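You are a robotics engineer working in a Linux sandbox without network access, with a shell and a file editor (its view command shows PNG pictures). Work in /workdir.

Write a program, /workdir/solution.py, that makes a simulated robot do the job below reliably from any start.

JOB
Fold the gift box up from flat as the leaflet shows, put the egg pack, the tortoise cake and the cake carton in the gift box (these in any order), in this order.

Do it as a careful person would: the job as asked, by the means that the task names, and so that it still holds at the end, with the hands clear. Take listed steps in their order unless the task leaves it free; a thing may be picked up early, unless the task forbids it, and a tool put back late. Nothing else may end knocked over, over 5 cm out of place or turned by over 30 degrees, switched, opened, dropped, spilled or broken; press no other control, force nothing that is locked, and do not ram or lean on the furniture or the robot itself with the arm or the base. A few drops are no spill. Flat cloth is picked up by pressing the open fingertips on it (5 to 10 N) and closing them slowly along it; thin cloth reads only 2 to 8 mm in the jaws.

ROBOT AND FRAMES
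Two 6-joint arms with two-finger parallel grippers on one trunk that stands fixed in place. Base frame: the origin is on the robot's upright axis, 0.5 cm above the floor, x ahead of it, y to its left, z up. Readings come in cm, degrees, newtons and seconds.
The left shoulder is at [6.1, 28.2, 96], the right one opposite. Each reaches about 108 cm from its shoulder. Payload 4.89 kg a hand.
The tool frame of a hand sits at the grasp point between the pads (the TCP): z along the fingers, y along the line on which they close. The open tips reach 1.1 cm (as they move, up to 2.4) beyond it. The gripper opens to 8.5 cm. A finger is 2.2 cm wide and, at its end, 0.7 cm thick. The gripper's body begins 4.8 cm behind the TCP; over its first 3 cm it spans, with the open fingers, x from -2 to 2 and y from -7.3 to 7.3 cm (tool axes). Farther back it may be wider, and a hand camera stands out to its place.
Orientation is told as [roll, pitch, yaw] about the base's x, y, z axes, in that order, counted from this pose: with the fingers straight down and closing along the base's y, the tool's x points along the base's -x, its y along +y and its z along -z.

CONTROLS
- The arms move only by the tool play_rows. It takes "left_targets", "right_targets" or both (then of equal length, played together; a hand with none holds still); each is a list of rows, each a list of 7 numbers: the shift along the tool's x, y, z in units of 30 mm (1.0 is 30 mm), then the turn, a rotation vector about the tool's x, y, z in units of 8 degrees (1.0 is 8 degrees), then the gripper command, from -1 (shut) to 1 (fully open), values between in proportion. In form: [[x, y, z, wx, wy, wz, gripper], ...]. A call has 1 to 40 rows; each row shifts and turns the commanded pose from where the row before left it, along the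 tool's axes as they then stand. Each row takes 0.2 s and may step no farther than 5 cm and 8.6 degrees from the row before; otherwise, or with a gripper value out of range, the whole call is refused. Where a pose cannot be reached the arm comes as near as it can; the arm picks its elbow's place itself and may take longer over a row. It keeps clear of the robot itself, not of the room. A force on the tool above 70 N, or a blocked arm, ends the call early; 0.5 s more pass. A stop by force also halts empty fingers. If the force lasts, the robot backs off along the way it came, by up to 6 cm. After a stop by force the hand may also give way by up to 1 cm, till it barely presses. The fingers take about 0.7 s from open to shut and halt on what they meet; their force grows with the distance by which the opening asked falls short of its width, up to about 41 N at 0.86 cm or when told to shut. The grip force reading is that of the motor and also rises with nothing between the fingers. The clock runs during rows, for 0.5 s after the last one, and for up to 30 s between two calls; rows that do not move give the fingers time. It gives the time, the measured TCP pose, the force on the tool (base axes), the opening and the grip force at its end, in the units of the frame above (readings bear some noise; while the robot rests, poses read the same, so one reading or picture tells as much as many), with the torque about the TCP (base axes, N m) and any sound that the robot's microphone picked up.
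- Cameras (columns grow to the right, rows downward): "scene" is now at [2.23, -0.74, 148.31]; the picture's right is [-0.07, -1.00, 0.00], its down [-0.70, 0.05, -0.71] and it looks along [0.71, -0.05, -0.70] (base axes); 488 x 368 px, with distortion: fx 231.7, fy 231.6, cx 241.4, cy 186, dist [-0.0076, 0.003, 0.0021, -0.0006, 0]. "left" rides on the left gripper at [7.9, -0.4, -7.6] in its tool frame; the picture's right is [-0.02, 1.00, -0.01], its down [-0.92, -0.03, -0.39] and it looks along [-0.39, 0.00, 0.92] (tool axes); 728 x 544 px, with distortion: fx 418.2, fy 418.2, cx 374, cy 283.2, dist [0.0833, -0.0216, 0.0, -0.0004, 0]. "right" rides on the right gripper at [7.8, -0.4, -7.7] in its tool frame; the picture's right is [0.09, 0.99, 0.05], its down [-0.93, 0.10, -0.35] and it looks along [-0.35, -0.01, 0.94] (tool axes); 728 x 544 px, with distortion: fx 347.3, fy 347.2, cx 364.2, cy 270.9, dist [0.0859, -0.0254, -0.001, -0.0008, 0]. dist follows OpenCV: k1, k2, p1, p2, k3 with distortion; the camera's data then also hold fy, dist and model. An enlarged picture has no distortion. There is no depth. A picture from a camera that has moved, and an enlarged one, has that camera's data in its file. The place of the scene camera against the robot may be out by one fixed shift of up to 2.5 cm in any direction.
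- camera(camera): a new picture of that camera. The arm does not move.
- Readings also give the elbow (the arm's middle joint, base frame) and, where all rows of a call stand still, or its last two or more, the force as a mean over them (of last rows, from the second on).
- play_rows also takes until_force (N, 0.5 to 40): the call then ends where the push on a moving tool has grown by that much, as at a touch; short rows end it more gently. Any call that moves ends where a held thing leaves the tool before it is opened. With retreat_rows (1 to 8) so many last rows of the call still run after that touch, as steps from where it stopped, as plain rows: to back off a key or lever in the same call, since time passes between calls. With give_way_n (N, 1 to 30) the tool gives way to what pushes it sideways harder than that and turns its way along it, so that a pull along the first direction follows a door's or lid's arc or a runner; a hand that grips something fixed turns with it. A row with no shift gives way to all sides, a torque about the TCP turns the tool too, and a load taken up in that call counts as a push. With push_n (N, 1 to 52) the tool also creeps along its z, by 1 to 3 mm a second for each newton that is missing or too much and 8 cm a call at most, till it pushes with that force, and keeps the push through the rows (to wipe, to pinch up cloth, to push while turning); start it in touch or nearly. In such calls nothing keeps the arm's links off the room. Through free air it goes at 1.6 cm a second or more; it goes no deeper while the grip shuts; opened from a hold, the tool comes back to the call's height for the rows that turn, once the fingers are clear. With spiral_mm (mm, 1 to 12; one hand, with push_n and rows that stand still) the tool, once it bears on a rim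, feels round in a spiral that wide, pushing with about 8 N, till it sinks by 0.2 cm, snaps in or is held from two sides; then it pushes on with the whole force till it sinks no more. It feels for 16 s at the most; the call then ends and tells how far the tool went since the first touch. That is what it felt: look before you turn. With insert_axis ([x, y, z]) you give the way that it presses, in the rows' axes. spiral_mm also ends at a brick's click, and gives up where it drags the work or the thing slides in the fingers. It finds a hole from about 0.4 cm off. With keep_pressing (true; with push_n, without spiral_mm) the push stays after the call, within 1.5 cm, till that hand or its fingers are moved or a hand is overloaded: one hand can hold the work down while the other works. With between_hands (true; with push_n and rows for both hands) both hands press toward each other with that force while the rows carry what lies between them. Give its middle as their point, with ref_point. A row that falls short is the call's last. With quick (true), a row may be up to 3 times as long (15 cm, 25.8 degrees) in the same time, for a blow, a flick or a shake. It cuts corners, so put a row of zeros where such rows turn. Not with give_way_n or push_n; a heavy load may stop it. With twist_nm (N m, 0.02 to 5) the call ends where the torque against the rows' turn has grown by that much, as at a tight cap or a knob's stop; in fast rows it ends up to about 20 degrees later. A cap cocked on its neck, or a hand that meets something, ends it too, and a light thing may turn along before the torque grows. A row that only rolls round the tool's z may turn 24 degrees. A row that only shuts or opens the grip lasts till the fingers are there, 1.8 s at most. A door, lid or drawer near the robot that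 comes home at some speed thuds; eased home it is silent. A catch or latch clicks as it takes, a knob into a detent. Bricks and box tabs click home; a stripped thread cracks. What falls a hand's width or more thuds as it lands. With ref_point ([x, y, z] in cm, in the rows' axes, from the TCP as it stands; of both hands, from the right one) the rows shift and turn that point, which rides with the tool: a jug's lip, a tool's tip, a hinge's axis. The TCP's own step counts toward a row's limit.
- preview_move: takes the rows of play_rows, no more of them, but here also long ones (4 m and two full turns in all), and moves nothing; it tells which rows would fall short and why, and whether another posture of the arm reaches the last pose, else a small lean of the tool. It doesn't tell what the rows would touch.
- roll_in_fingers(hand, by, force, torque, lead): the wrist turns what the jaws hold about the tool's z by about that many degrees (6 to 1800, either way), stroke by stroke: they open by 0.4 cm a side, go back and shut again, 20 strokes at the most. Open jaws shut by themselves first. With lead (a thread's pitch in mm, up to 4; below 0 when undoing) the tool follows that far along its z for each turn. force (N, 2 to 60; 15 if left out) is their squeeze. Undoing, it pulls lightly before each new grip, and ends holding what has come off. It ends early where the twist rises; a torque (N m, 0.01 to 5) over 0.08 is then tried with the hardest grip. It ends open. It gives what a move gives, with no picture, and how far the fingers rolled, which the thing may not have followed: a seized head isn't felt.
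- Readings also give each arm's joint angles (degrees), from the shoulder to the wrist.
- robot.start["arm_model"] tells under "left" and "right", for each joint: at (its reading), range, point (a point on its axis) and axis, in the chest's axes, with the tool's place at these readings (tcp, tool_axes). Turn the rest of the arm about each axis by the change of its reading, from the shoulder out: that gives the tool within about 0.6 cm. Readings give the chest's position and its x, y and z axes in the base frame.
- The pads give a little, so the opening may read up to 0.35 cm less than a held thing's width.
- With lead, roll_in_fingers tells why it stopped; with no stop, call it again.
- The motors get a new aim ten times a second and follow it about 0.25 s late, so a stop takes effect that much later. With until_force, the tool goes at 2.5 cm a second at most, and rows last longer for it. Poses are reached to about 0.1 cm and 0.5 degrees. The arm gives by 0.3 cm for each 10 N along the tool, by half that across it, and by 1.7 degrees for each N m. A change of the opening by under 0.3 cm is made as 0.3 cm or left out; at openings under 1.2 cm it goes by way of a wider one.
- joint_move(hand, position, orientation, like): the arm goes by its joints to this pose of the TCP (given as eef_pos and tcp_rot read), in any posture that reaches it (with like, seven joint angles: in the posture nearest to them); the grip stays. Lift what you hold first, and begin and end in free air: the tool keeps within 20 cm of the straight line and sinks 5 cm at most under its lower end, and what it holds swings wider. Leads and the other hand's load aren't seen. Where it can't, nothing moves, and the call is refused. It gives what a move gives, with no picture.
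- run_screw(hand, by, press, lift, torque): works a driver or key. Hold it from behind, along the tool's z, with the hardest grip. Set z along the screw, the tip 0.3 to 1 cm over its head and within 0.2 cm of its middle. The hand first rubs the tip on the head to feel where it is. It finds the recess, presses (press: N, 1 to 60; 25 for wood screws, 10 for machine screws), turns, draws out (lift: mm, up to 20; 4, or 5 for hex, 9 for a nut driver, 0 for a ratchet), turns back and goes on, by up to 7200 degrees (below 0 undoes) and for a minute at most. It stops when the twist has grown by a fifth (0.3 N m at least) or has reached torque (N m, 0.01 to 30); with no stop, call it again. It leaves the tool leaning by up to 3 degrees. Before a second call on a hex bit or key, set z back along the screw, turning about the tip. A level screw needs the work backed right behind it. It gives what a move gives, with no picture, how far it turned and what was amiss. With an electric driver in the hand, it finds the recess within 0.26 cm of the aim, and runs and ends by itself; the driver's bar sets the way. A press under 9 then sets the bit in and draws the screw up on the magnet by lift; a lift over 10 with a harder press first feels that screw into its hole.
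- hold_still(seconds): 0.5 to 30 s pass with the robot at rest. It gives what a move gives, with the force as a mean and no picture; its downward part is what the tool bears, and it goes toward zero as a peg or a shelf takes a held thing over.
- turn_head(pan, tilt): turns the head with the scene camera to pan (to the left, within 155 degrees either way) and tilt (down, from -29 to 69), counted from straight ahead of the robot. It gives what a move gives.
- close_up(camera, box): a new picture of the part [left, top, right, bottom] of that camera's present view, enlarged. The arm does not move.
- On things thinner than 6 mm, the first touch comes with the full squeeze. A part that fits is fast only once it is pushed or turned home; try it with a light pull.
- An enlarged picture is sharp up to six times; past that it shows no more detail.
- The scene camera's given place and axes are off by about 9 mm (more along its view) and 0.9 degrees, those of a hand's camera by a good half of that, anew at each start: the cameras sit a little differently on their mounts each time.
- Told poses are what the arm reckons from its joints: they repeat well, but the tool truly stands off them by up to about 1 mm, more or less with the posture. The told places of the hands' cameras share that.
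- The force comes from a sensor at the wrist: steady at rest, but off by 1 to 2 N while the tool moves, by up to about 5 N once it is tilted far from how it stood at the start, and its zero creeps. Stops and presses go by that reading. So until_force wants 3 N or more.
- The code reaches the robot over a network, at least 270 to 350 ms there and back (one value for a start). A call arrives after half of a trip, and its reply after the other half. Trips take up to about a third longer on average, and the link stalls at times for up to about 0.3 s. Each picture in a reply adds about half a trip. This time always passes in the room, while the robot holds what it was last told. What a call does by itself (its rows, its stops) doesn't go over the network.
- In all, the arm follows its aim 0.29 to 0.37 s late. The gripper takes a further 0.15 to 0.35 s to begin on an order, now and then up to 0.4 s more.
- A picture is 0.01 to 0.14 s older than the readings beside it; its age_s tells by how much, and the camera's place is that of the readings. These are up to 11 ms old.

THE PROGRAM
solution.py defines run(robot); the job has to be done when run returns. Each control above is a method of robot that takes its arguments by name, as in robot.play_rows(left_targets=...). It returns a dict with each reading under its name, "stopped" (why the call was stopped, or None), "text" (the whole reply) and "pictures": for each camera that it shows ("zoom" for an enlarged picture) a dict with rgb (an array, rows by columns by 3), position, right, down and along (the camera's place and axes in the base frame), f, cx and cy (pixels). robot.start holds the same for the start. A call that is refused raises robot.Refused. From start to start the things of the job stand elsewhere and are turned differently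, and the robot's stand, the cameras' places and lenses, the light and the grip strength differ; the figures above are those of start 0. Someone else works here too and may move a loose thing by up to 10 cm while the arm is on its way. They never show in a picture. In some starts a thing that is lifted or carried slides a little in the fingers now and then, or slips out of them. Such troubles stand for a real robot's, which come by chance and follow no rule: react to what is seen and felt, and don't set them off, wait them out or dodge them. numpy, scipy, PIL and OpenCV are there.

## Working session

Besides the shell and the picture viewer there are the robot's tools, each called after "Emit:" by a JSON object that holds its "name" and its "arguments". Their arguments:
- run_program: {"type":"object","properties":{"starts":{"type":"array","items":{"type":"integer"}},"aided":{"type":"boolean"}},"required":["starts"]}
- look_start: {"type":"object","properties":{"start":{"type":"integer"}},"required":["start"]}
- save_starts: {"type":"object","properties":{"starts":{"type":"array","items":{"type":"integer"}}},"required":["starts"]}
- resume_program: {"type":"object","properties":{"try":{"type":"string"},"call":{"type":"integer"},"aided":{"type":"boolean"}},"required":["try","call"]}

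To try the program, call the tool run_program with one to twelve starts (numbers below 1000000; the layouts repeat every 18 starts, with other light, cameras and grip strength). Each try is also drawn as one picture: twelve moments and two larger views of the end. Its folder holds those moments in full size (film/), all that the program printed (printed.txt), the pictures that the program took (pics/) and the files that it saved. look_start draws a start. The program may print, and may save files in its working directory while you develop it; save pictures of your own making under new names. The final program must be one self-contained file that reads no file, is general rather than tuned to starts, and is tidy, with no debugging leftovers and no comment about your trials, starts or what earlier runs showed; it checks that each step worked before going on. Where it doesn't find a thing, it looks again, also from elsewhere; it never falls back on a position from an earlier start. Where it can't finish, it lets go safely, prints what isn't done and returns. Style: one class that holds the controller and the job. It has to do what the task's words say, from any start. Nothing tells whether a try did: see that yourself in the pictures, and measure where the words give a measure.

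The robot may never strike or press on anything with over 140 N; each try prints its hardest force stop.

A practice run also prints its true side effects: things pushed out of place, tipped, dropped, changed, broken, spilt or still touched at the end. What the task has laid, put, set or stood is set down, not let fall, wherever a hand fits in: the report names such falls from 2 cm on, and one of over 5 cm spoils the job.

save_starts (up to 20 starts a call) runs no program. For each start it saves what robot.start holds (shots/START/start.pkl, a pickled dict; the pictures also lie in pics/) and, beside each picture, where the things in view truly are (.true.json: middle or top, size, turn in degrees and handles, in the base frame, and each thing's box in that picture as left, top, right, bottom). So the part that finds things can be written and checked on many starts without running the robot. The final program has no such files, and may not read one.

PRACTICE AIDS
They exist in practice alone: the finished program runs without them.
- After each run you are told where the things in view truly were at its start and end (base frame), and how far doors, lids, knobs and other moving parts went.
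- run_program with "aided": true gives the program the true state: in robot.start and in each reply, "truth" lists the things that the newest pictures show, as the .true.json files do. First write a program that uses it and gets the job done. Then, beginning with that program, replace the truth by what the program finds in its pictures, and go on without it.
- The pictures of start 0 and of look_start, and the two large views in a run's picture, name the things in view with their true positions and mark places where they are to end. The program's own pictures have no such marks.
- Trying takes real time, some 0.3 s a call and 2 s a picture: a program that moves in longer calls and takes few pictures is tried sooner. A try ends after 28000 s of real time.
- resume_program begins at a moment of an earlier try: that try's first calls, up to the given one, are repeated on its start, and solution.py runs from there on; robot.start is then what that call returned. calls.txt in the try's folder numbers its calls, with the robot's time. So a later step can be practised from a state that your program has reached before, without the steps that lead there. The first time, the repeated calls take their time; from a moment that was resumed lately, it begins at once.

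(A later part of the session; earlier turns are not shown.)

Emit:
{"name": "run_program", "arguments": {"starts": [1800,1801,1802,1803,1804,1805,1806,1807,1808]}}

```text
start 1800: the program ran to its end; ended at 678 s after 288 calls; force stops 0; side effects: none; picture: runs/049_start1800/film.png
truly, at the start (base frame, cm): gift box middle [77.0, -18.1, 73.6], turned -76.0 degrees; egg pack middle [85.8, 15.9, 76.8], turned 106.0 degrees; gift box inside top [77.4, -18.0, 73.7], turned -76.0 degrees; tortoise cake middle [77.9, 17.4, 75.3], turned -14.0 degrees; cake carton middle [69.3, 15.1, 75.8], turned 74.0 degrees; sweets tray middle [77.6, 16.2, 74.2], turned -92.0 degrees; gift box front wall middle [68.3, -20.2, 73.6], turned to 0.0 degrees (shut 90.0, open 0.0); gift box right front ear middle [71.3, -32.0, 73.6], turned to 0.0 degrees (shut 90.0, open 0.0); gift box right outer wall middle [79.9, -29.9, 73.6], turned to 0.0 degrees (shut 90.0, open 0.0); gift box left front ear middle [65.6, -8.4, 73.6], turned to 0.0 degrees (shut 90.0, open 0.0); gift box right wall top middle [80.6, -32.7, 73.6], turned to 0.0 degrees (shut 90.0, open 0.0); gift box right inner wall middle [81.2, -35.4, 73.6], turned to 0.0 degrees (shut 90.0, open 0.0)
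truly, at the end (base frame, cm): gift box middle [69.2, -14.1, 73.6], turned -76.0 degrees; egg pack middle [67.5, -8.2, 76.5], turned -165.0 degrees; gift box inside top [69.6, -14.0, 73.7], turned -76.0 degrees; tortoise cake middle [68.7, -14.4, 75.0], turned -14.0 degrees; cake carton middle [70.6, -20.6, 75.5], turned -167.0 degrees; gift box right wall top middle [71.4, -23.2, 78.8], turned to 89.3 degrees (shut 90.0, open 0.0); gift box left wall top middle [67.0, -5.0, 78.8], turned to 88.4 degrees (shut 90.0, open 0.0); gift box front wall middle [63.0, -15.6, 76.2], turned to 89.2 degrees (shut 90.0, open 0.0); gift box back wall middle [75.5, -12.6, 76.2], turned to 89.0 degrees (shut 90.0, open 0.0); gift box right inner wall middle [71.4, -23.0, 76.3], turned to 89.9 degrees (shut 90.0, open 0.0); gift box right outer wall middle [71.5, -23.5, 76.2], turned to 89.5 degrees (shut 90.0, open 0.0); gift box left inner wall middle [67.1, -5.3, 76.3], turned to 90.8 degrees (shut 90.0, open 0.0); gift box right back ear middle [74.9, -22.4, 76.1], turned to 89.6 degrees (shut 90.0, open 0.0); gift box right front ear middle [68.0, -24.1, 76.1], turned to 89.6 degrees (shut 90.0, open 0.0); gift box left outer wall middle [67.0, -4.8, 76.2], turned to 89.5 degrees (shut 90.0, open 0.0); gift box left back ear middle [70.5, -4.2, 76.1], turned to 89.6 degrees (shut 90.0, open 0.0)
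truly, parts that move: gift box front wall turns from 90 (shut) to 0 (open) degrees: 0 at the start, 0 to 150.6 on the way, 89.2 at the end; gift box right front ear turns from 90 (shut) to 0 (open) degrees: 0 at the start, -30.6 to 143.4 on the way, 89.6 at the end; gift box right outer wall turns from 90 (shut) to 0 (open) degrees: 0 at the start, 0 to 91.1 on the way, 89.5 at the end; gift box left front ear turns from 90 (shut) to 0 (open) degrees: 0 at the start, -30.6 to 143.4 on the way, 89.6 at the end; gift box right wall top turns from 90 (shut) to 0 (open) degrees: 0 at the start, 0 to 101.8 on the way, 89.3 at the end; gift box right inner wall turns from 90 (shut) to 0 (open) degrees: 0 at the start, -1.6 to 107.5 on the way, 89.9 at the end; gift box right back ear turns from 90 (shut) to 0 (open) degrees: 0 at the start, -36.9 to 144.4 on the way, 89.6 at the end; gift box back wall turns from 90 (shut) to 0 (open) degrees: 0 at the start, 0 to 151.9 on the way, 89 at the end

start 1801: the program ran to its end; ended at 721 s after 319 calls; force stops 0; side effects: none; picture: runs/049_start1801/film.png
truly, at the start (base frame, cm): gift box middle [84.1, -18.1, 73.8], turned -79.0 degrees; egg pack middle [86.4, 17.6, 76.7], turned -54.0 degrees; gift box inside top [84.5, -18.0, 73.9], turned -79.0 degrees; tortoise cake middle [77.4, 15.8, 75.4], turned -105.0 degrees; cake carton middle [70.2, 11.1, 76.0], turned 94.0 degrees; gift box front wall middle [75.3, -19.8, 73.8], turned to 0.0 degrees (shut 90.0, open 0.0); sweets tray middle [78.4, 14.8, 74.4], turned -73.0 degrees; gift box right front ear middle [77.8, -31.7, 73.8], turned to 0.0 degrees (shut 90.0, open 0.0); gift box left front ear middle [73.0, -7.9, 73.8], turned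 to 0.0 degrees (shut 90.0, open 0.0)
truly, at the end (base frame, cm): gift box middle [69.9, -14.5, 73.8], turned -78.0 degrees; egg pack middle [68.9, -8.3, 76.4], turned 13.0 degrees; gift box inside top [70.2, -14.4, 73.9], turned -78.0 degrees; tortoise cake middle [69.9, -14.3, 75.2], turned -106.0 degrees; cake carton middle [71.2, -20.5, 75.8], turned -167.0 degrees; gift box left wall top middle [67.9, -5.3, 79.0], turned to 88.5 degrees (shut 90.0, open 0.0); gift box right wall top middle [71.8, -23.7, 79.0], turned to 89.5 degrees (shut 90.0, open 0.0); gift box front wall middle [63.6, -15.8, 76.4], turned to 89.8 degrees (shut 90.0, open 0.0); gift box back wall middle [76.1, -13.2, 76.4], turned to 89.4 degrees (shut 90.0, open 0.0); gift box left inner wall middle [68.0, -5.6, 76.4], turned to 90.7 degrees (shut 90.0, open 0.0); gift box right inner wall middle [71.7, -23.4, 76.4], turned to 89.7 degrees (shut 90.0, open 0.0); gift box left outer wall middle [67.9, -5.1, 76.4], turned to 89.5 degrees (shut 90.0, open 0.0); gift box right outer wall middle [71.9, -23.9, 76.4], turned to 89.5 degrees (shut 90.0, open 0.0); gift box left back ear middle [71.4, -4.6, 76.2], turned to 89.6 degrees (shut 90.0, open 0.0); gift box left front ear middle [64.4, -6.1, 76.2], turned to 89.6 degrees (shut 90.0, open 0.0); gift box right back ear middle [75.3, -22.9, 76.2], turned to 89.6 degrees (shut 90.0, open 0.0)
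truly, parts that move: gift box front wall turns from 90 (shut) to 0 (open) degrees: 0 at the start, 0 to 149.8 on the way, 89.8 at the end; gift box right front ear turns from 90 (shut) to 0 (open) degrees: 0 at the start, -27.7 to 145.2 on the way, 89.6 at the end; gift box left front ear turns from 90 (shut) to 0 (open) degrees: 0 at the start, -27.7 to 143.4 on the way, 89.6 at the end; gift box right outer wall turns from 90 (shut) to 0 (open) degrees: 0 at the start, 0 to 91.1 on the way, 89.5 at the end; gift box right wall top turns from 90 (shut) to 0 (open) degrees: 0 at the start, 0 to 103.6 on the way, 89.5 at the end; gift box right inner wall turns from 90 (shut) to 0 (open) degrees: 0 at the start, -0.1 to 107.5 on the way, 89.7 at the end; gift box right back ear turns from 90 (shut) to 0 (open) degrees: 0 at the start, -41 to 143.9 on the way, 89.6 at the end; gift box back wall turns from 90 (shut) to 0 (open) degrees: 0 at the start, 0 to 152.8 on the way, 89.4 at the end

start 1802: the program ran to its end; ended at 652 s after 287 calls; force stops 0; side effects: none; picture: runs/049_start1802/film.png
truly, at the start (base frame, cm): gift box middle [79.9, -20.3, 73.6], turned -57.0 degrees; egg pack middle [71.8, 16.9, 76.7], turned 118.0 degrees; gift box inside top [80.2, -20.1, 73.7], turned -57.0 degrees; tortoise cake middle [63.0, 15.4, 75.2], turned -174.0 degrees; cake carton middle [55.3, 13.4, 75.9], turned 113.0 degrees; sweets tray middle [63.0, 14.2, 74.2], turned -80.0 degrees; gift box front wall middle [72.4, -25.3, 73.6], turned to 0.0 degrees (shut 90.0, open 0.0); gift box right front ear middle [79.2, -35.3, 73.6], turned to 0.0 degrees (shut 90.0, open 0.0); gift box left front ear middle [65.8, -15.1, 73.6], turned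 to 0.0 degrees (shut 90.0, open 0.0)
truly, at the end (base frame, cm): gift box middle [70.3, -19.4, 73.6], turned -56.0 degrees; egg pack middle [67.2, -14.1, 76.5], turned -147.0 degrees; gift box inside top [70.7, -19.2, 73.7], turned -56.0 degrees; tortoise cake middle [70.6, -18.7, 74.9], turned -174.0 degrees; cake carton middle [73.3, -24.3, 75.6], turned -147.0 degrees; gift box left wall top middle [65.1, -11.6, 78.8], turned to 89.1 degrees (shut 90.0, open 0.0); gift box right wall top middle [75.5, -27.2, 78.8], turned to 88.5 degrees (shut 90.0, open 0.0); gift box front wall middle [65.0, -22.9, 76.2], turned to 90.0 degrees (shut 90.0, open 0.0); gift box back wall middle [75.7, -15.8, 76.2], turned to 89.0 degrees (shut 90.0, open 0.0); gift box left inner wall middle [65.3, -11.8, 76.3], turned to 90.1 degrees (shut 90.0, open 0.0); gift box left outer wall middle [65.0, -11.4, 76.2], turned to 89.5 degrees (shut 90.0, open 0.0); gift box left back ear middle [68.1, -9.6, 76.1], turned to 89.6 degrees (shut 90.0, open 0.0); gift box left front ear middle [62.2, -13.5, 76.1], turned to 89.6 degrees (shut 90.0, open 0.0); gift box right outer wall middle [75.6, -27.4, 76.2], turned to 89.5 degrees (shut 90.0, open 0.0); gift box right inner wall middle [75.3, -27.0, 76.3], turned to 90.7 degrees (shut 90.0, open 0.0); gift box right front ear middle [72.5, -29.1, 76.1], turned to 89.6 degrees (shut 90.0, open 0.0)
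truly, parts that move: gift box front wall turns from 90 (shut) to 0 (open) degrees: 0 at the start, 0 to 152.2 on the way, 90 at the end; gift box right front ear turns from 90 (shut) to 0 (open) degrees: 0 at the start, -38.4 to 146 on the way, 89.6 at the end; gift box left front ear turns from 90 (shut) to 0 (open) degrees: 0 at the start, -38.4 to 144.8 on the way, 89.6 at the end; gift box right outer wall turns from 90 (shut) to 0 (open) degrees: 0 at the start, 0 to 90.9 on the way, 89.5 at the end; gift box right wall top turns from 90 (shut) to 0 (open) degrees: 0 at the start, 0 to 101.7 on the way, 88.5 at the end; gift box right inner wall turns from 90 (shut) to 0 (open) degrees: 0 at the start, -0.7 to 106.9 on the way, 90.7 at the end; gift box right back ear turns from 90 (shut) to 0 (open) degrees: 0 at the start, -32.5 to 143.9 on the way, 89.6 at the end; gift box back wall turns from 90 (shut) to 0 (open) degrees: 0 at the start, 0 to 151 on the way, 89 at the end

start 1803: the program ran to its end; ended at 634 s after 278 calls; force stops 0; side effects: none; picture: runs/049_start1803/film.png
truly, at the start (base frame, cm): gift box middle [42.8, -9.6, 73.3], turned -87.0 degrees; egg pack middle [51.9, 23.9, 76.5], turned -99.0 degrees; gift box inside top [43.1, -9.6, 73.4], turned -87.0 degrees; tortoise cake middle [44.9, 24.4, 74.8], turned 179.0 degrees; cake carton middle [36.4, 26.2, 75.4], turned 100.0 degrees; gift box leaflet middle [74.8, -7.2, 86.4], turned -91.0 degrees; gift box back wall middle [51.7, -9.1, 73.3], turned to 0.0 degrees (shut 90.0, open 0.0); gift box right back ear middle [52.2, -21.3, 73.3], turned to 0.0 degrees (shut 90.0, open 0.0); gift box left back ear middle [50.9, 3.0, 73.3], turned to 0.0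 degrees (shut 90.0, open 0.0); gift box right outer wall middle [43.4, -21.8, 73.3], turned to 0.0 degrees (shut 90.0, open 0.0); sweets tray middle [43.6, 24.1, 73.8], turned -101.0 degrees; gift box right wall top middle [43.6, -24.6, 73.3], turned to 0.0 degrees (shut 90.0, open 0.0); gift box left outer wall middle [42.1, 2.6, 73.3], turned to 0.0 degrees (shut 90.0, open 0.0); gift box right inner wall middle [43.7, -27.4, 73.3], turned to 0.0 degrees (shut 90.0, open 0.0); gift box front wall middle [33.8, -10.1, 73.3], turned to 0.0 degrees (shut 90.0, open 0.0); gift box left wall top middle [41.9, 5.4, 73.3], turned to 0.0 degrees (shut 90.0, open 0.0)
truly, at the end (base frame, cm): gift box middle [43.1, -10.7, 73.2], turned -87.0 degrees; egg pack middle [42.9, -4.6, 76.3], turned 2.0 degrees; gift box inside top [43.5, -10.7, 73.3], turned -87.0 degrees; tortoise cake middle [43.0, -10.8, 74.6], turned 178.0 degrees; cake carton middle [43.5, -17.1, 75.2], turned -177.0 degrees; gift box right wall top middle [43.6, -20.1, 78.5], turned to 88.6 degrees (shut 90.0, open 0.0); gift box left wall top middle [42.6, -1.4, 78.5], turned to 89.1 degrees (shut 90.0, open 0.0); gift box back wall middle [49.5, -10.4, 75.9], turned to 89.1 degrees (shut 90.0, open 0.0); gift box front wall middle [36.7, -11.1, 75.9], turned to 89.2 degrees (shut 90.0, open 0.0); gift box right inner wall middle [43.5, -19.8, 75.9], turned to 90.6 degrees (shut 90.0, open 0.0); gift box left inner wall middle [42.6, -1.7, 75.9], turned to 90.1 degrees (shut 90.0, open 0.0); gift box right outer wall middle [43.6, -20.3, 75.9], turned to 89.5 degrees (shut 90.0, open 0.0); gift box left outer wall middle [42.6, -1.1, 75.9], turned to 89.5 degrees (shut 90.0, open 0.0); gift box right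 back ear middle [47.1, -19.9, 75.7], turned to 89.6 degrees (shut 90.0, open 0.0); gift box right front ear middle [40.0, -20.3, 75.7], turned to 89.6 degrees (shut 90.0, open 0.0); gift box left back ear middle [46.2, -1.2, 75.7], turned to 89.6 degrees (shut 90.0, open 0.0)
truly, parts that move: gift box back wall turns from 90 (shut) to 0 (open) degrees: 0 at the start, 0 to 152.7 on the way, 89.1 at the end; gift box right back ear turns from 90 (shut) to 0 (open) degrees: 0 at the start, -40.5 to 144.8 on the way, 89.6 at the end; gift box left back ear turns from 90 (shut) to 0 (open) degrees: 0 at the start, -40.5 to 144.8 on the way, 89.6 at the end; gift box right outer wall turns from 90 (shut) to 0 (open) degrees: 0 at the start, 0 to 90.8 on the way, 89.5 at the end; gift box right wall top turns from 90 (shut) to 0 (open) degrees: 0 at the start, 0 to 102.3 on the way, 88.6 at the end; gift box left outer wall turns from 90 (shut) to 0 (open) degrees: 0 at the start, 0 to 90.5 on the way, 89.5 at the end; gift box right inner wall turns from 90 (shut) to 0 (open) degrees: 0 at the start, 0 to 106.7 on the way, 90.6 at the end; gift box front wall turns from 90 (shut) to 0 (open) degrees: 0 at the start, 0 to 152.4 on the way, 89.2 at the end

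start 1804: the program ran to its end; ended at 614 s after 278 calls; force stops 0; side effects: none; picture: runs/049_start1804/film.png
truly, at the start (base frame, cm): gift box middle [47.8, -19.3, 73.7], turned -81.0 degrees; egg pack middle [52.0, 17.8, 76.8], turned -76.0 degrees; gift box inside top [48.2, -19.3, 73.8], turned -81.0 degrees; tortoise cake middle [42.7, 15.3, 75.4], turned -17.0 degrees; cake carton middle [36.0, 10.9, 75.9], turned -75.0 degrees; sweets tray middle [43.8, 14.7, 74.3], turned -68.0 degrees; gift box right back ear middle [58.5, -29.9, 73.7], turned to 0.0 degrees (shut 90.0, open 0.0); gift box leaflet middle [78.7, -13.9, 86.9], turned -80.0 degrees; gift box right inner wall middle [50.7, -36.9, 73.7], turned to 0.0 degrees (shut 90.0, open 0.0); gift box right wall top middle [50.3, -34.2, 73.7], turned to 0.0 degrees (shut 90.0, open 0.0); gift box right outer wall middle [49.8, -31.4, 73.7], turned to 0.0 degrees (shut 90.0, open 0.0); gift box left back ear middle [54.5, -5.9, 73.7], turned to 0.0 degrees (shut 90.0, open 0.0); teal toddler t-shirt middle [85.9, 39.2, 76.9], its own corners (two of the hem, then the upper outer ends) [[79.9, 37.7, 73.8], [85.3, 38.6, 73.8], [91.0, 29.7, 73.7], [79.5, 45.3, 73.7]], the middle of its top edge [95.1, 39.4, 74.0], 20% lying open; gift box left inner wall middle [44.9, -1.7, 73.7], turned to 0.0 degrees (shut 90.0, open 0.0); gift box back wall middle [56.7, -17.9, 73.7], turned to 0.0 degrees (shut 90.0, open 0.0)
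truly, at the end (base frame, cm): gift box middle [49.8, -20.7, 73.7], turned -81.0 degrees; egg pack middle [48.6, -14.5, 76.6], turned 12.0 degrees; gift box inside top [50.2, -20.6, 73.8], turned -81.0 degrees; tortoise cake middle [49.4, -20.5, 75.1], turned -17.0 degrees; cake carton middle [50.7, -26.9, 75.6], turned 9.0 degrees; gift box left wall top middle [48.3, -11.4, 78.9], turned to 89.2 degrees (shut 90.0, open 0.0); gift box right wall top middle [51.3, -30.0, 78.9], turned to 89.8 degrees (shut 90.0, open 0.0); gift box back wall middle [56.1, -19.7, 76.3], turned to 89.4 degrees (shut 90.0, open 0.0); gift box front wall middle [43.5, -21.7, 76.3], turned to 89.4 degrees (shut 90.0, open 0.0); gift box left inner wall middle [48.4, -11.7, 76.4], turned to 90.0 degrees (shut 90.0, open 0.0); gift box right inner wall middle [51.3, -29.7, 76.4], turned to 89.4 degrees (shut 90.0, open 0.0); gift box left outer wall middle [48.3, -11.2, 76.3], turned to 89.5 degrees (shut 90.0, open 0.0); gift box right outer wall middle [51.4, -30.2, 76.3], turned to 89.5 degrees (shut 90.0, open 0.0); gift box left back ear middle [51.9, -10.9, 76.2], turned to 89.6 degrees (shut 90.0, open 0.0); gift box left front ear middle [44.8, -12.0, 76.2], turned to 89.6 degrees (shut 90.0, open 0.0); gift box right back ear middle [54.8, -29.4, 76.2], turned to 89.6 degrees (shut 90.0, open 0.0)
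truly, parts that move: gift box right back ear turns from 90 (shut) to 0 (open) degrees: 0 at the start, -35.3 to 144.7 on the way, 89.6 at the end; gift box right inner wall turns from 90 (shut) to 0 (open) degrees: 0 at the start, -0.6 to 107.2 on the way, 89.4 at the end; gift box right wall top turns from 90 (shut) to 0 (open) degrees: 0 at the start, 0 to 101.8 on the way, 89.8 at the end; gift box right outer wall turns from 90 (shut) to 0 (open) degrees: 0 at the start, 0 to 91.1 on the way, 89.5 at the end; gift box left back ear turns from 90 (shut) to 0 (open) degrees: 0 at the start, -35.3 to 144.2 on the way, 89.6 at the end; gift box left inner wall turns from 90 (shut) to 0 (open) degrees: 0 at the start, -0.3 to 106.8 on the way, 90 at the end; gift box back wall turns from 90 (shut) to 0 (open) degrees: 0 at the start, 0 to 151.6 on the way, 89.4 at the end; gift box right front ear turns from 90 (shut) to 0 (open) degrees: 0 at the start, -36.1 to 144.2 on the way, 89.6 at the end

start 1805: the program ran to its end; ended at 613 s after 269 calls; force stops 0; side effects: none; picture: runs/049_start1805/film.png
truly, at the start (base frame, cm): gift box middle [48.5, -25.5, 73.9], turned -105.0 degrees; egg pack middle [68.9, 3.5, 77.1], turned 77.0 degrees; gift box inside top [48.9, -25.6, 74.0], turned -105.0 degrees; tortoise cake middle [61.4, 5.1, 75.5], turned -75.0 degrees; cake carton middle [53.9, 6.7, 76.1], turned 73.0 degrees; gift box leaflet middle [81.1, -33.7, 87.1], turned -99.0 degrees; gift box right back ear middle [53.9, -39.5, 73.9], turned to 0.0 degrees (shut 90.0, open 0.0); gift box right inner wall middle [43.9, -42.7, 73.9], turned to 0.0 degrees (shut 90.0, open 0.0); sweets tray middle [61.0, 5.6, 74.4], turned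 -101.0 degrees; gift box right wall top middle [44.7, -40.0, 73.9], turned to 0.0 degrees (shut 90.0, open 0.0); gift box right outer wall middle [45.4, -37.3, 73.9], turned to 0.0 degrees (shut 90.0, open 0.0); gift box back wall middle [57.1, -27.8, 73.9], turned to 0.0 degrees (shut 90.0, open 0.0); gift box left inner wall middle [53.0, -8.3, 73.9], turned to 0.0 degrees (shut 90.0, open 0.0)
truly, at the end (base frame, cm): gift box middle [48.7, -26.8, 73.9], turned -105.0 degrees; egg pack middle [50.0, -20.7, 76.9], turned 167.0 degrees; gift box inside top [49.1, -26.9, 74.0], turned -105.0 degrees; tortoise cake middle [48.7, -26.6, 75.3], turned -73.0 degrees; cake carton middle [46.8, -32.8, 75.9], turned 165.0 degrees; gift box right wall top middle [46.3, -35.8, 79.1], turned to 89.1 degrees (shut 90.0, open 0.0); gift box left wall top middle [51.1, -17.7, 79.1], turned to 89.1 degrees (shut 90.0, open 0.0); gift box front wall middle [42.5, -25.1, 76.5], turned to 89.4 degrees (shut 90.0, open 0.0); gift box back wall middle [54.9, -28.4, 76.5], turned to 89.4 degrees (shut 90.0, open 0.0); gift box right inner wall middle [46.4, -35.5, 76.6], turned to 90.1 degrees (shut 90.0, open 0.0); gift box left inner wall middle [51.0, -18.0, 76.6], turned to 90.1 degrees (shut 90.0, open 0.0); gift box right outer wall middle [46.2, -36.0, 76.5], turned to 89.5 degrees (shut 90.0, open 0.0); gift box right front ear middle [42.8, -34.9, 76.4], turned to 89.6 degrees (shut 90.0, open 0.0); gift box right back ear middle [49.7, -36.7, 76.4], turned to 89.6 degrees (shut 90.0, open 0.0); gift box left front ear middle [47.7, -16.8, 76.4], turned to 89.6 degrees (shut 90.0, open 0.0); gift box left back ear middle [54.5, -18.6, 76.4], turned to 89.6 degrees (shut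 90.0, open 0.0)
truly, parts that move: gift box right back ear turns from 90 (shut) to 0 (open) degrees: 0 at the start, -33.8 to 143.8 on the way, 89.6 at the end; gift box right inner wall turns from 90 (shut) to 0 (open) degrees: 0 at the start, 0 to 106.4 on the way, 90.1 at the end; gift box right wall top turns from 90 (shut) to 0 (open) degrees: 0 at the start, 0 to 102.2 on the way, 89.1 at the end; gift box right outer wall turns from 90 (shut) to 0 (open) degrees: 0 at the start, 0 to 90.9 on the way, 89.5 at the end; gift box back wall turns from 90 (shut) to 0 (open) degrees: 0 at the start, 0 to 151.3 on the way, 89.4 at the end; gift box left inner wall turns from 90 (shut) to 0 (open) degrees: 0 at the start, 0 to 93.8 on the way, 90.1 at the end; gift box right front ear turns from 90 (shut) to 0 (open) degrees: 0 at the start, -35.8 to 145 on the way, 89.6 at the end; gift box front wall turns from 90 (shut) to 0 (open) degrees: 0 at the start, 0 to 151.6 on the way, 89.4 at the end

start 1806: the program ran to its end; ended at 610 s after 264 calls; force stops 0; side effects: none; picture: runs/049_start1806/film.png
truly, at the start (base frame, cm): gift box middle [48.7, -20.3, 75.0], turned -94.0 degrees; egg pack middle [62.9, 18.4, 78.2], turned 107.0 degrees; gift box inside top [49.1, -20.4, 75.1], turned -94.0 degrees; tortoise cake middle [54.1, 15.1, 76.5], turned -53.0 degrees; cake carton middle [46.3, 10.5, 77.1], turned -67.0 degrees; sweets tray middle [55.4, 15.2, 75.6], turned -64.0 degrees; gift box leaflet middle [82.0, -23.2, 88.2], turned -96.0 degrees; gift box right back ear middle [56.7, -33.0, 75.0], turned to 0.0 degrees (shut 90.0, open 0.0); gift box right wall top middle [47.8, -35.3, 75.0], turned to 0.0 degrees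 (shut 90.0, open 0.0); gift box right outer wall middle [48.0, -32.5, 75.0], turned to 0.0 degrees (shut 90.0, open 0.0); gift box right inner wall middle [47.6, -38.1, 75.0], turned to 0.0 degrees (shut 90.0, open 0.0); gift box back wall middle [57.7, -20.9, 75.0], turned to 0.0 degrees (shut 90.0, open 0.0); gift box left inner wall middle [49.9, -2.6, 75.0], turned to 0.0 degrees (shut 90.0, open 0.0); gift box left wall top middle [49.7, -5.3, 75.0], turned to 0.0 degrees (shut 90.0, open 0.0); gift box right front ear middle [39.2, -31.9, 75.0], turned to 0.0 degrees (shut 90.0, open 0.0); gift box left back ear middle [58.3, -8.8, 75.0], turned to 0.0 degrees (shut 90.0, open 0.0)
truly, at the end (base frame, cm): gift box middle [49.3, -21.4, 75.0], turned -94.0 degrees; egg pack middle [49.7, -15.1, 77.9], turned 179.0 degrees; gift box inside top [49.7, -21.4, 75.1], turned -94.0 degrees; tortoise cake middle [49.3, -21.3, 76.3], turned -59.0 degrees; cake carton middle [48.9, -27.8, 76.9], turned -5.0 degrees; gift box right wall top middle [48.6, -30.7, 80.2], turned to 89.6 degrees (shut 90.0, open 0.0); gift box left wall top middle [49.9, -12.0, 80.2], turned to 88.7 degrees (shut 90.0, open 0.0); gift box front wall middle [42.9, -20.9, 77.6], turned to 89.4 degrees (shut 90.0, open 0.0); gift box back wall middle [55.7, -21.8, 77.6], turned to 89.4 degrees (shut 90.0, open 0.0); gift box right inner wall middle [48.7, -30.4, 77.6], turned to 89.6 degrees (shut 90.0, open 0.0); gift box left inner wall middle [49.9, -12.3, 77.7], turned to 90.5 degrees (shut 90.0, open 0.0); gift box right outer wall middle [48.6, -30.9, 77.6], turned to 89.5 degrees (shut 90.0, open 0.0); gift box left outer wall middle [50.0, -11.8, 77.6], turned to 89.5 degrees (shut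 90.0, open 0.0); gift box right front ear middle [45.1, -30.5, 77.5], turned to 89.6 degrees (shut 90.0, open 0.0); gift box right back ear middle [52.2, -30.9, 77.5], turned to 89.6 degrees (shut 90.0, open 0.0); gift box left front ear middle [46.4, -11.8, 77.5], turned to 89.6 degrees (shut 90.0, open 0.0)
truly, parts that move: gift box right back ear turns from 90 (shut) to 0 (open) degrees: 0 at the start, -36 to 143.8 on the way, 89.6 at the end; gift box right wall top turns from 90 (shut) to 0 (open) degrees: 0 at the start, -1.1 to 103 on the way, 89.6 at the end; gift box right outer wall turns from 90 (shut) to 0 (open) degrees: 0 at the start, 0 to 91.2 on the way, 89.5 at the end; gift box right inner wall turns from 90 (shut) to 0 (open) degrees: 0 at the start, 0 to 107.2 on the way, 89.6 at the end; gift box back wall turns from 90 (shut) to 0 (open) degrees: 0 at the start, 0 to 151.7 on the way, 89.4 at the end; gift box left inner wall turns from 90 (shut) to 0 (open) degrees: 0 at the start, -0.8 to 106.4 on the way, 90.5 at the end; gift box left wall top turns from 90 (shut) to 0 (open) degrees: 0 at the start, 0 to 101.4 on the way, 88.7 at the end; gift box right front ear turns from 90 (shut) to 0 (open) degrees: 0 at the start, -35.8 to 143.6 on the way, 89.6 at the end

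start 1807: the program ran to its end; ended at 629 s after 275 calls; force stops 0; side effects: none; picture: runs/049_start1807/film.png
truly, at the start (base frame, cm): gift box middle [50.8, -22.1, 74.2], turned -80.0 degrees; egg pack middle [54.1, 18.3, 77.2], turned -56.0 degrees; gift box inside top [51.2, -22.1, 74.3], turned -80.0 degrees; tortoise cake middle [47.6, 14.3, 76.0], turned -117.0 degrees; cake carton middle [37.8, 13.7, 76.4], turned 65.0 degrees; gift box right back ear middle [61.6, -32.5, 74.2], turned to 0.0 degrees (shut 90.0, open 0.0); gift box back wall middle [59.6, -20.5, 74.2], turned to 0.0 degrees (shut 90.0, open 0.0); gift box right outer wall middle [53.0, -34.1, 74.2], turned to 0.0 degrees (shut 90.0, open 0.0); gift box right wall top middle [53.5, -36.9, 74.2], turned to 0.0 degrees (shut 90.0, open 0.0); sweets tray middle [46.4, 15.1, 74.8], turned -73.0 degrees; gift box right inner wall middle [54.0, -39.7, 74.2], turned to 0.0 degrees (shut 90.0, open 0.0); gift box leaflet middle [82.0, -16.7, 87.4], turned -83.0 degrees; gift box right front ear middle [44.3, -35.7, 74.2], turned to 0.0 degrees (shut 90.0, open 0.0); gift box front wall middle [42.0, -23.8, 74.2], turned to 0.0 degrees (shut 90.0, open 0.0); gift box left back ear middle [57.2, -8.6, 74.2], turned to 0.0 degrees (shut 90.0, open 0.0); gift box left outer wall middle [48.6, -10.1, 74.2], turned to 0.0 degrees (shut 90.0, open 0.0)
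truly, at the end (base frame, cm): gift box middle [51.6, -23.6, 74.2], turned -80.0 degrees; egg pack middle [50.8, -17.3, 77.0], turned 8.0 degrees; gift box inside top [52.0, -23.5, 74.3], turned -80.0 degrees; tortoise cake middle [51.7, -23.1, 75.7], turned -116.0 degrees; cake carton middle [52.7, -29.5, 76.1], turned -170.0 degrees; gift box left wall top middle [50.0, -14.4, 79.4], turned to 88.8 degrees (shut 90.0, open 0.0); gift box right wall top middle [53.3, -32.8, 79.4], turned to 89.6 degrees (shut 90.0, open 0.0); gift box front wall middle [45.3, -24.7, 76.8], turned to 89.4 degrees (shut 90.0, open 0.0); gift box back wall middle [57.9, -22.5, 76.8], turned to 89.3 degrees (shut 90.0, open 0.0); gift box left inner wall middle [50.0, -14.7, 76.9], turned to 90.5 degrees (shut 90.0, open 0.0); gift box right inner wall middle [53.2, -32.5, 76.9], turned to 89.6 degrees (shut 90.0, open 0.0); gift box left outer wall middle [49.9, -14.1, 76.9], turned to 89.5 degrees (shut 90.0, open 0.0); gift box right outer wall middle [53.3, -33.1, 76.9], turned to 89.5 degrees (shut 90.0, open 0.0); gift box left front ear middle [46.4, -15.0, 76.7], turned to 89.6 degrees (shut 90.0, open 0.0); gift box left back ear middle [53.5, -13.8, 76.7], turned to 89.6 degrees (shut 90.0, open 0.0); gift box right front ear middle [49.7, -33.4, 76.7], turned to 89.6 degrees (shut 90.0, open 0.0)
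truly, parts that move: gift box right back ear turns from 90 (shut) to 0 (open) degrees: 0 at the start, -45.7 to 145 on the way, 89.6 at the end; gift box back wall turns from 90 (shut) to 0 (open) degrees: 0 at the start, 0 to 153.9 on the way, 89.3 at the end; gift box right outer wall turns from 90 (shut) to 0 (open) degrees: 0 at the start, 0 to 90.7 on the way, 89.5 at the end; gift box right wall top turns from 90 (shut) to 0 (open) degrees: 0 at the start, -1 to 103.1 on the way, 89.6 at the end; gift box right inner wall turns from 90 (shut) to 0 (open) degrees: 0 at the start, 0 to 106.9 on the way, 89.6 at the end; gift box right front ear turns from 90 (shut) to 0 (open) degrees: 0 at the start, -42.7 to 144.8 on the way, 89.6 at the end; gift box front wall turns from 90 (shut) to 0 (open) degrees: 0 at the start, 0 to 153.2 on the way, 89.4 at the end; gift box left back ear turns from 90 (shut) to 0 (open) degrees: 0 at the start, -45.7 to 144.5 on the way, 89.6 at the end

start 1808: the program ran to its end; ended at 625 s after 275 calls; force stops 0; side effects: none; picture: runs/049_start1808/film.png
truly, at the start (base frame, cm): gift box middle [55.9, -11.0, 74.8], turned -77.0 degrees; egg pack middle [61.2, 25.7, 77.9], turned 100.0 degrees; gift box inside top [56.3, -10.9, 74.9], turned -77.0 degrees; tortoise cake middle [53.2, 26.2, 76.4], turned -82.0 degrees; cake carton middle [44.1, 25.6, 77.1], turned 154.0 degrees; sweets tray middle [52.5, 25.9, 75.4], turned -86.0 degrees; gift box front wall middle [47.2, -13.0, 74.8], turned to 0.0 degrees (shut 90.0, open 0.0); gift box back wall middle [64.6, -9.0, 74.8], turned to 0.0 degrees (shut 90.0, open 0.0); gift box left outer wall middle [53.2, 0.9, 74.8], turned to 0.0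 degrees (shut 90.0, open 0.0); gift box right outer wall middle [58.6, -22.9, 74.8], turned to 0.0 degrees (shut 90.0, open 0.0); gift box left front ear middle [44.6, -1.1, 74.8], turned to 0.0 degrees (shut 90.0, open 0.0); gift box right front ear middle [50.0, -24.8, 74.8], turned to 0.0 degrees (shut 90.0, open 0.0); gift box left wall top middle [52.6, 3.7, 74.8], turned to 0.0 degrees (shut 90.0, open 0.0); gift box right wall top middle [59.2, -25.6, 74.8], turned to 0.0 degrees (shut 90.0, open 0.0); gift box left back ear middle [61.8, 2.8, 74.8], turned to 0.0 degrees (shut 90.0, open 0.0); gift box right back ear middle [67.2, -20.9, 74.8], turned to 0.0 degrees (shut 90.0, open 0.0)
truly, at the end (base frame, cm): gift box middle [56.7, -12.1, 74.8], turned -77.0 degrees; egg pack middle [55.8, -5.7, 77.7], turned -167.0 degrees; gift box inside top [57.1, -12.1, 74.9], turned -77.0 degrees; tortoise cake middle [56.7, -11.7, 76.2], turned -82.0 degrees; cake carton middle [58.0, -18.2, 76.9], turned -167.0 degrees; gift box left wall top middle [54.6, -3.0, 80.1], turned to 88.8 degrees (shut 90.0, open 0.0); gift box right wall top middle [58.9, -21.3, 80.1], turned to 89.1 degrees (shut 90.0, open 0.0); gift box front wall middle [50.5, -13.6, 77.5], turned to 89.3 degrees (shut 90.0, open 0.0); gift box back wall middle [63.0, -10.7, 77.5], turned to 89.3 degrees (shut 90.0, open 0.0); gift box left inner wall middle [54.7, -3.3, 77.5], turned to 90.5 degrees (shut 90.0, open 0.0); gift box right inner wall middle [58.8, -21.0, 77.5], turned to 90.1 degrees (shut 90.0, open 0.0); gift box left outer wall middle [54.6, -2.8, 77.5], turned to 89.5 degrees (shut 90.0, open 0.0); gift box right outer wall middle [58.9, -21.5, 77.5], turned to 89.5 degrees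 (shut 90.0, open 0.0); gift box left front ear middle [51.1, -3.8, 77.3], turned to 89.6 degrees (shut 90.0, open 0.0); gift box left back ear middle [58.1, -2.2, 77.3], turned to 89.6 degrees (shut 90.0, open 0.0); gift box right front ear middle [55.4, -22.1, 77.3], turned to 89.6 degrees (shut 90.0, open 0.0)
truly, parts that move: gift box front wall turns from 90 (shut) to 0 (open) degrees: 0 at the start, 0 to 153.7 on the way, 89.3 at the end; gift box back wall turns from 90 (shut) to 0 (open) degrees: 0 at the start, 0 to 150.8 on the way, 89.3 at the end; gift box left outer wall turns from 90 (shut) to 0 (open) degrees: 0 at the start, 0 to 90.5 on the way, 89.5 at the end; gift box right outer wall turns from 90 (shut) to 0 (open) degrees: 0 at the start, 0 to 91 on the way, 89.5 at the end; gift box left front ear turns from 90 (shut) to 0 (open) degrees: 0 at the start, -45.3 to 144.6 on the way, 89.6 at the end; gift box right front ear turns from 90 (shut) to 0 (open) degrees: 0 at the start, -45.3 to 144.3 on the way, 89.6 at the end; gift box left wall top turns from 90 (shut) to 0 (open) degrees: 0 at the start, 0 to 103.3 on the way, 88.8 at the end; gift box right wall top turns from 90 (shut) to 0 (open) degrees: 0 at the start, 0 to 103.3 on the way, 89.1 at the end
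```

```bash
cd /workdir && cmp solution.py final_v1.py && echo same; for d in runs/049_*; do echo "== $d"; cat $d/printed.txt; done; ls runs/049_start1801
```

```text
same
== runs/049_start1800
== runs/049_start1801
== runs/049_start1802
== runs/049_start1803
== runs/049_start1804
== runs/049_start1805
== runs/049_start1806
== runs/049_start1807
== runs/049_start1808
calls.txt
film
film.png
pics
printed.txt
solution.py
```

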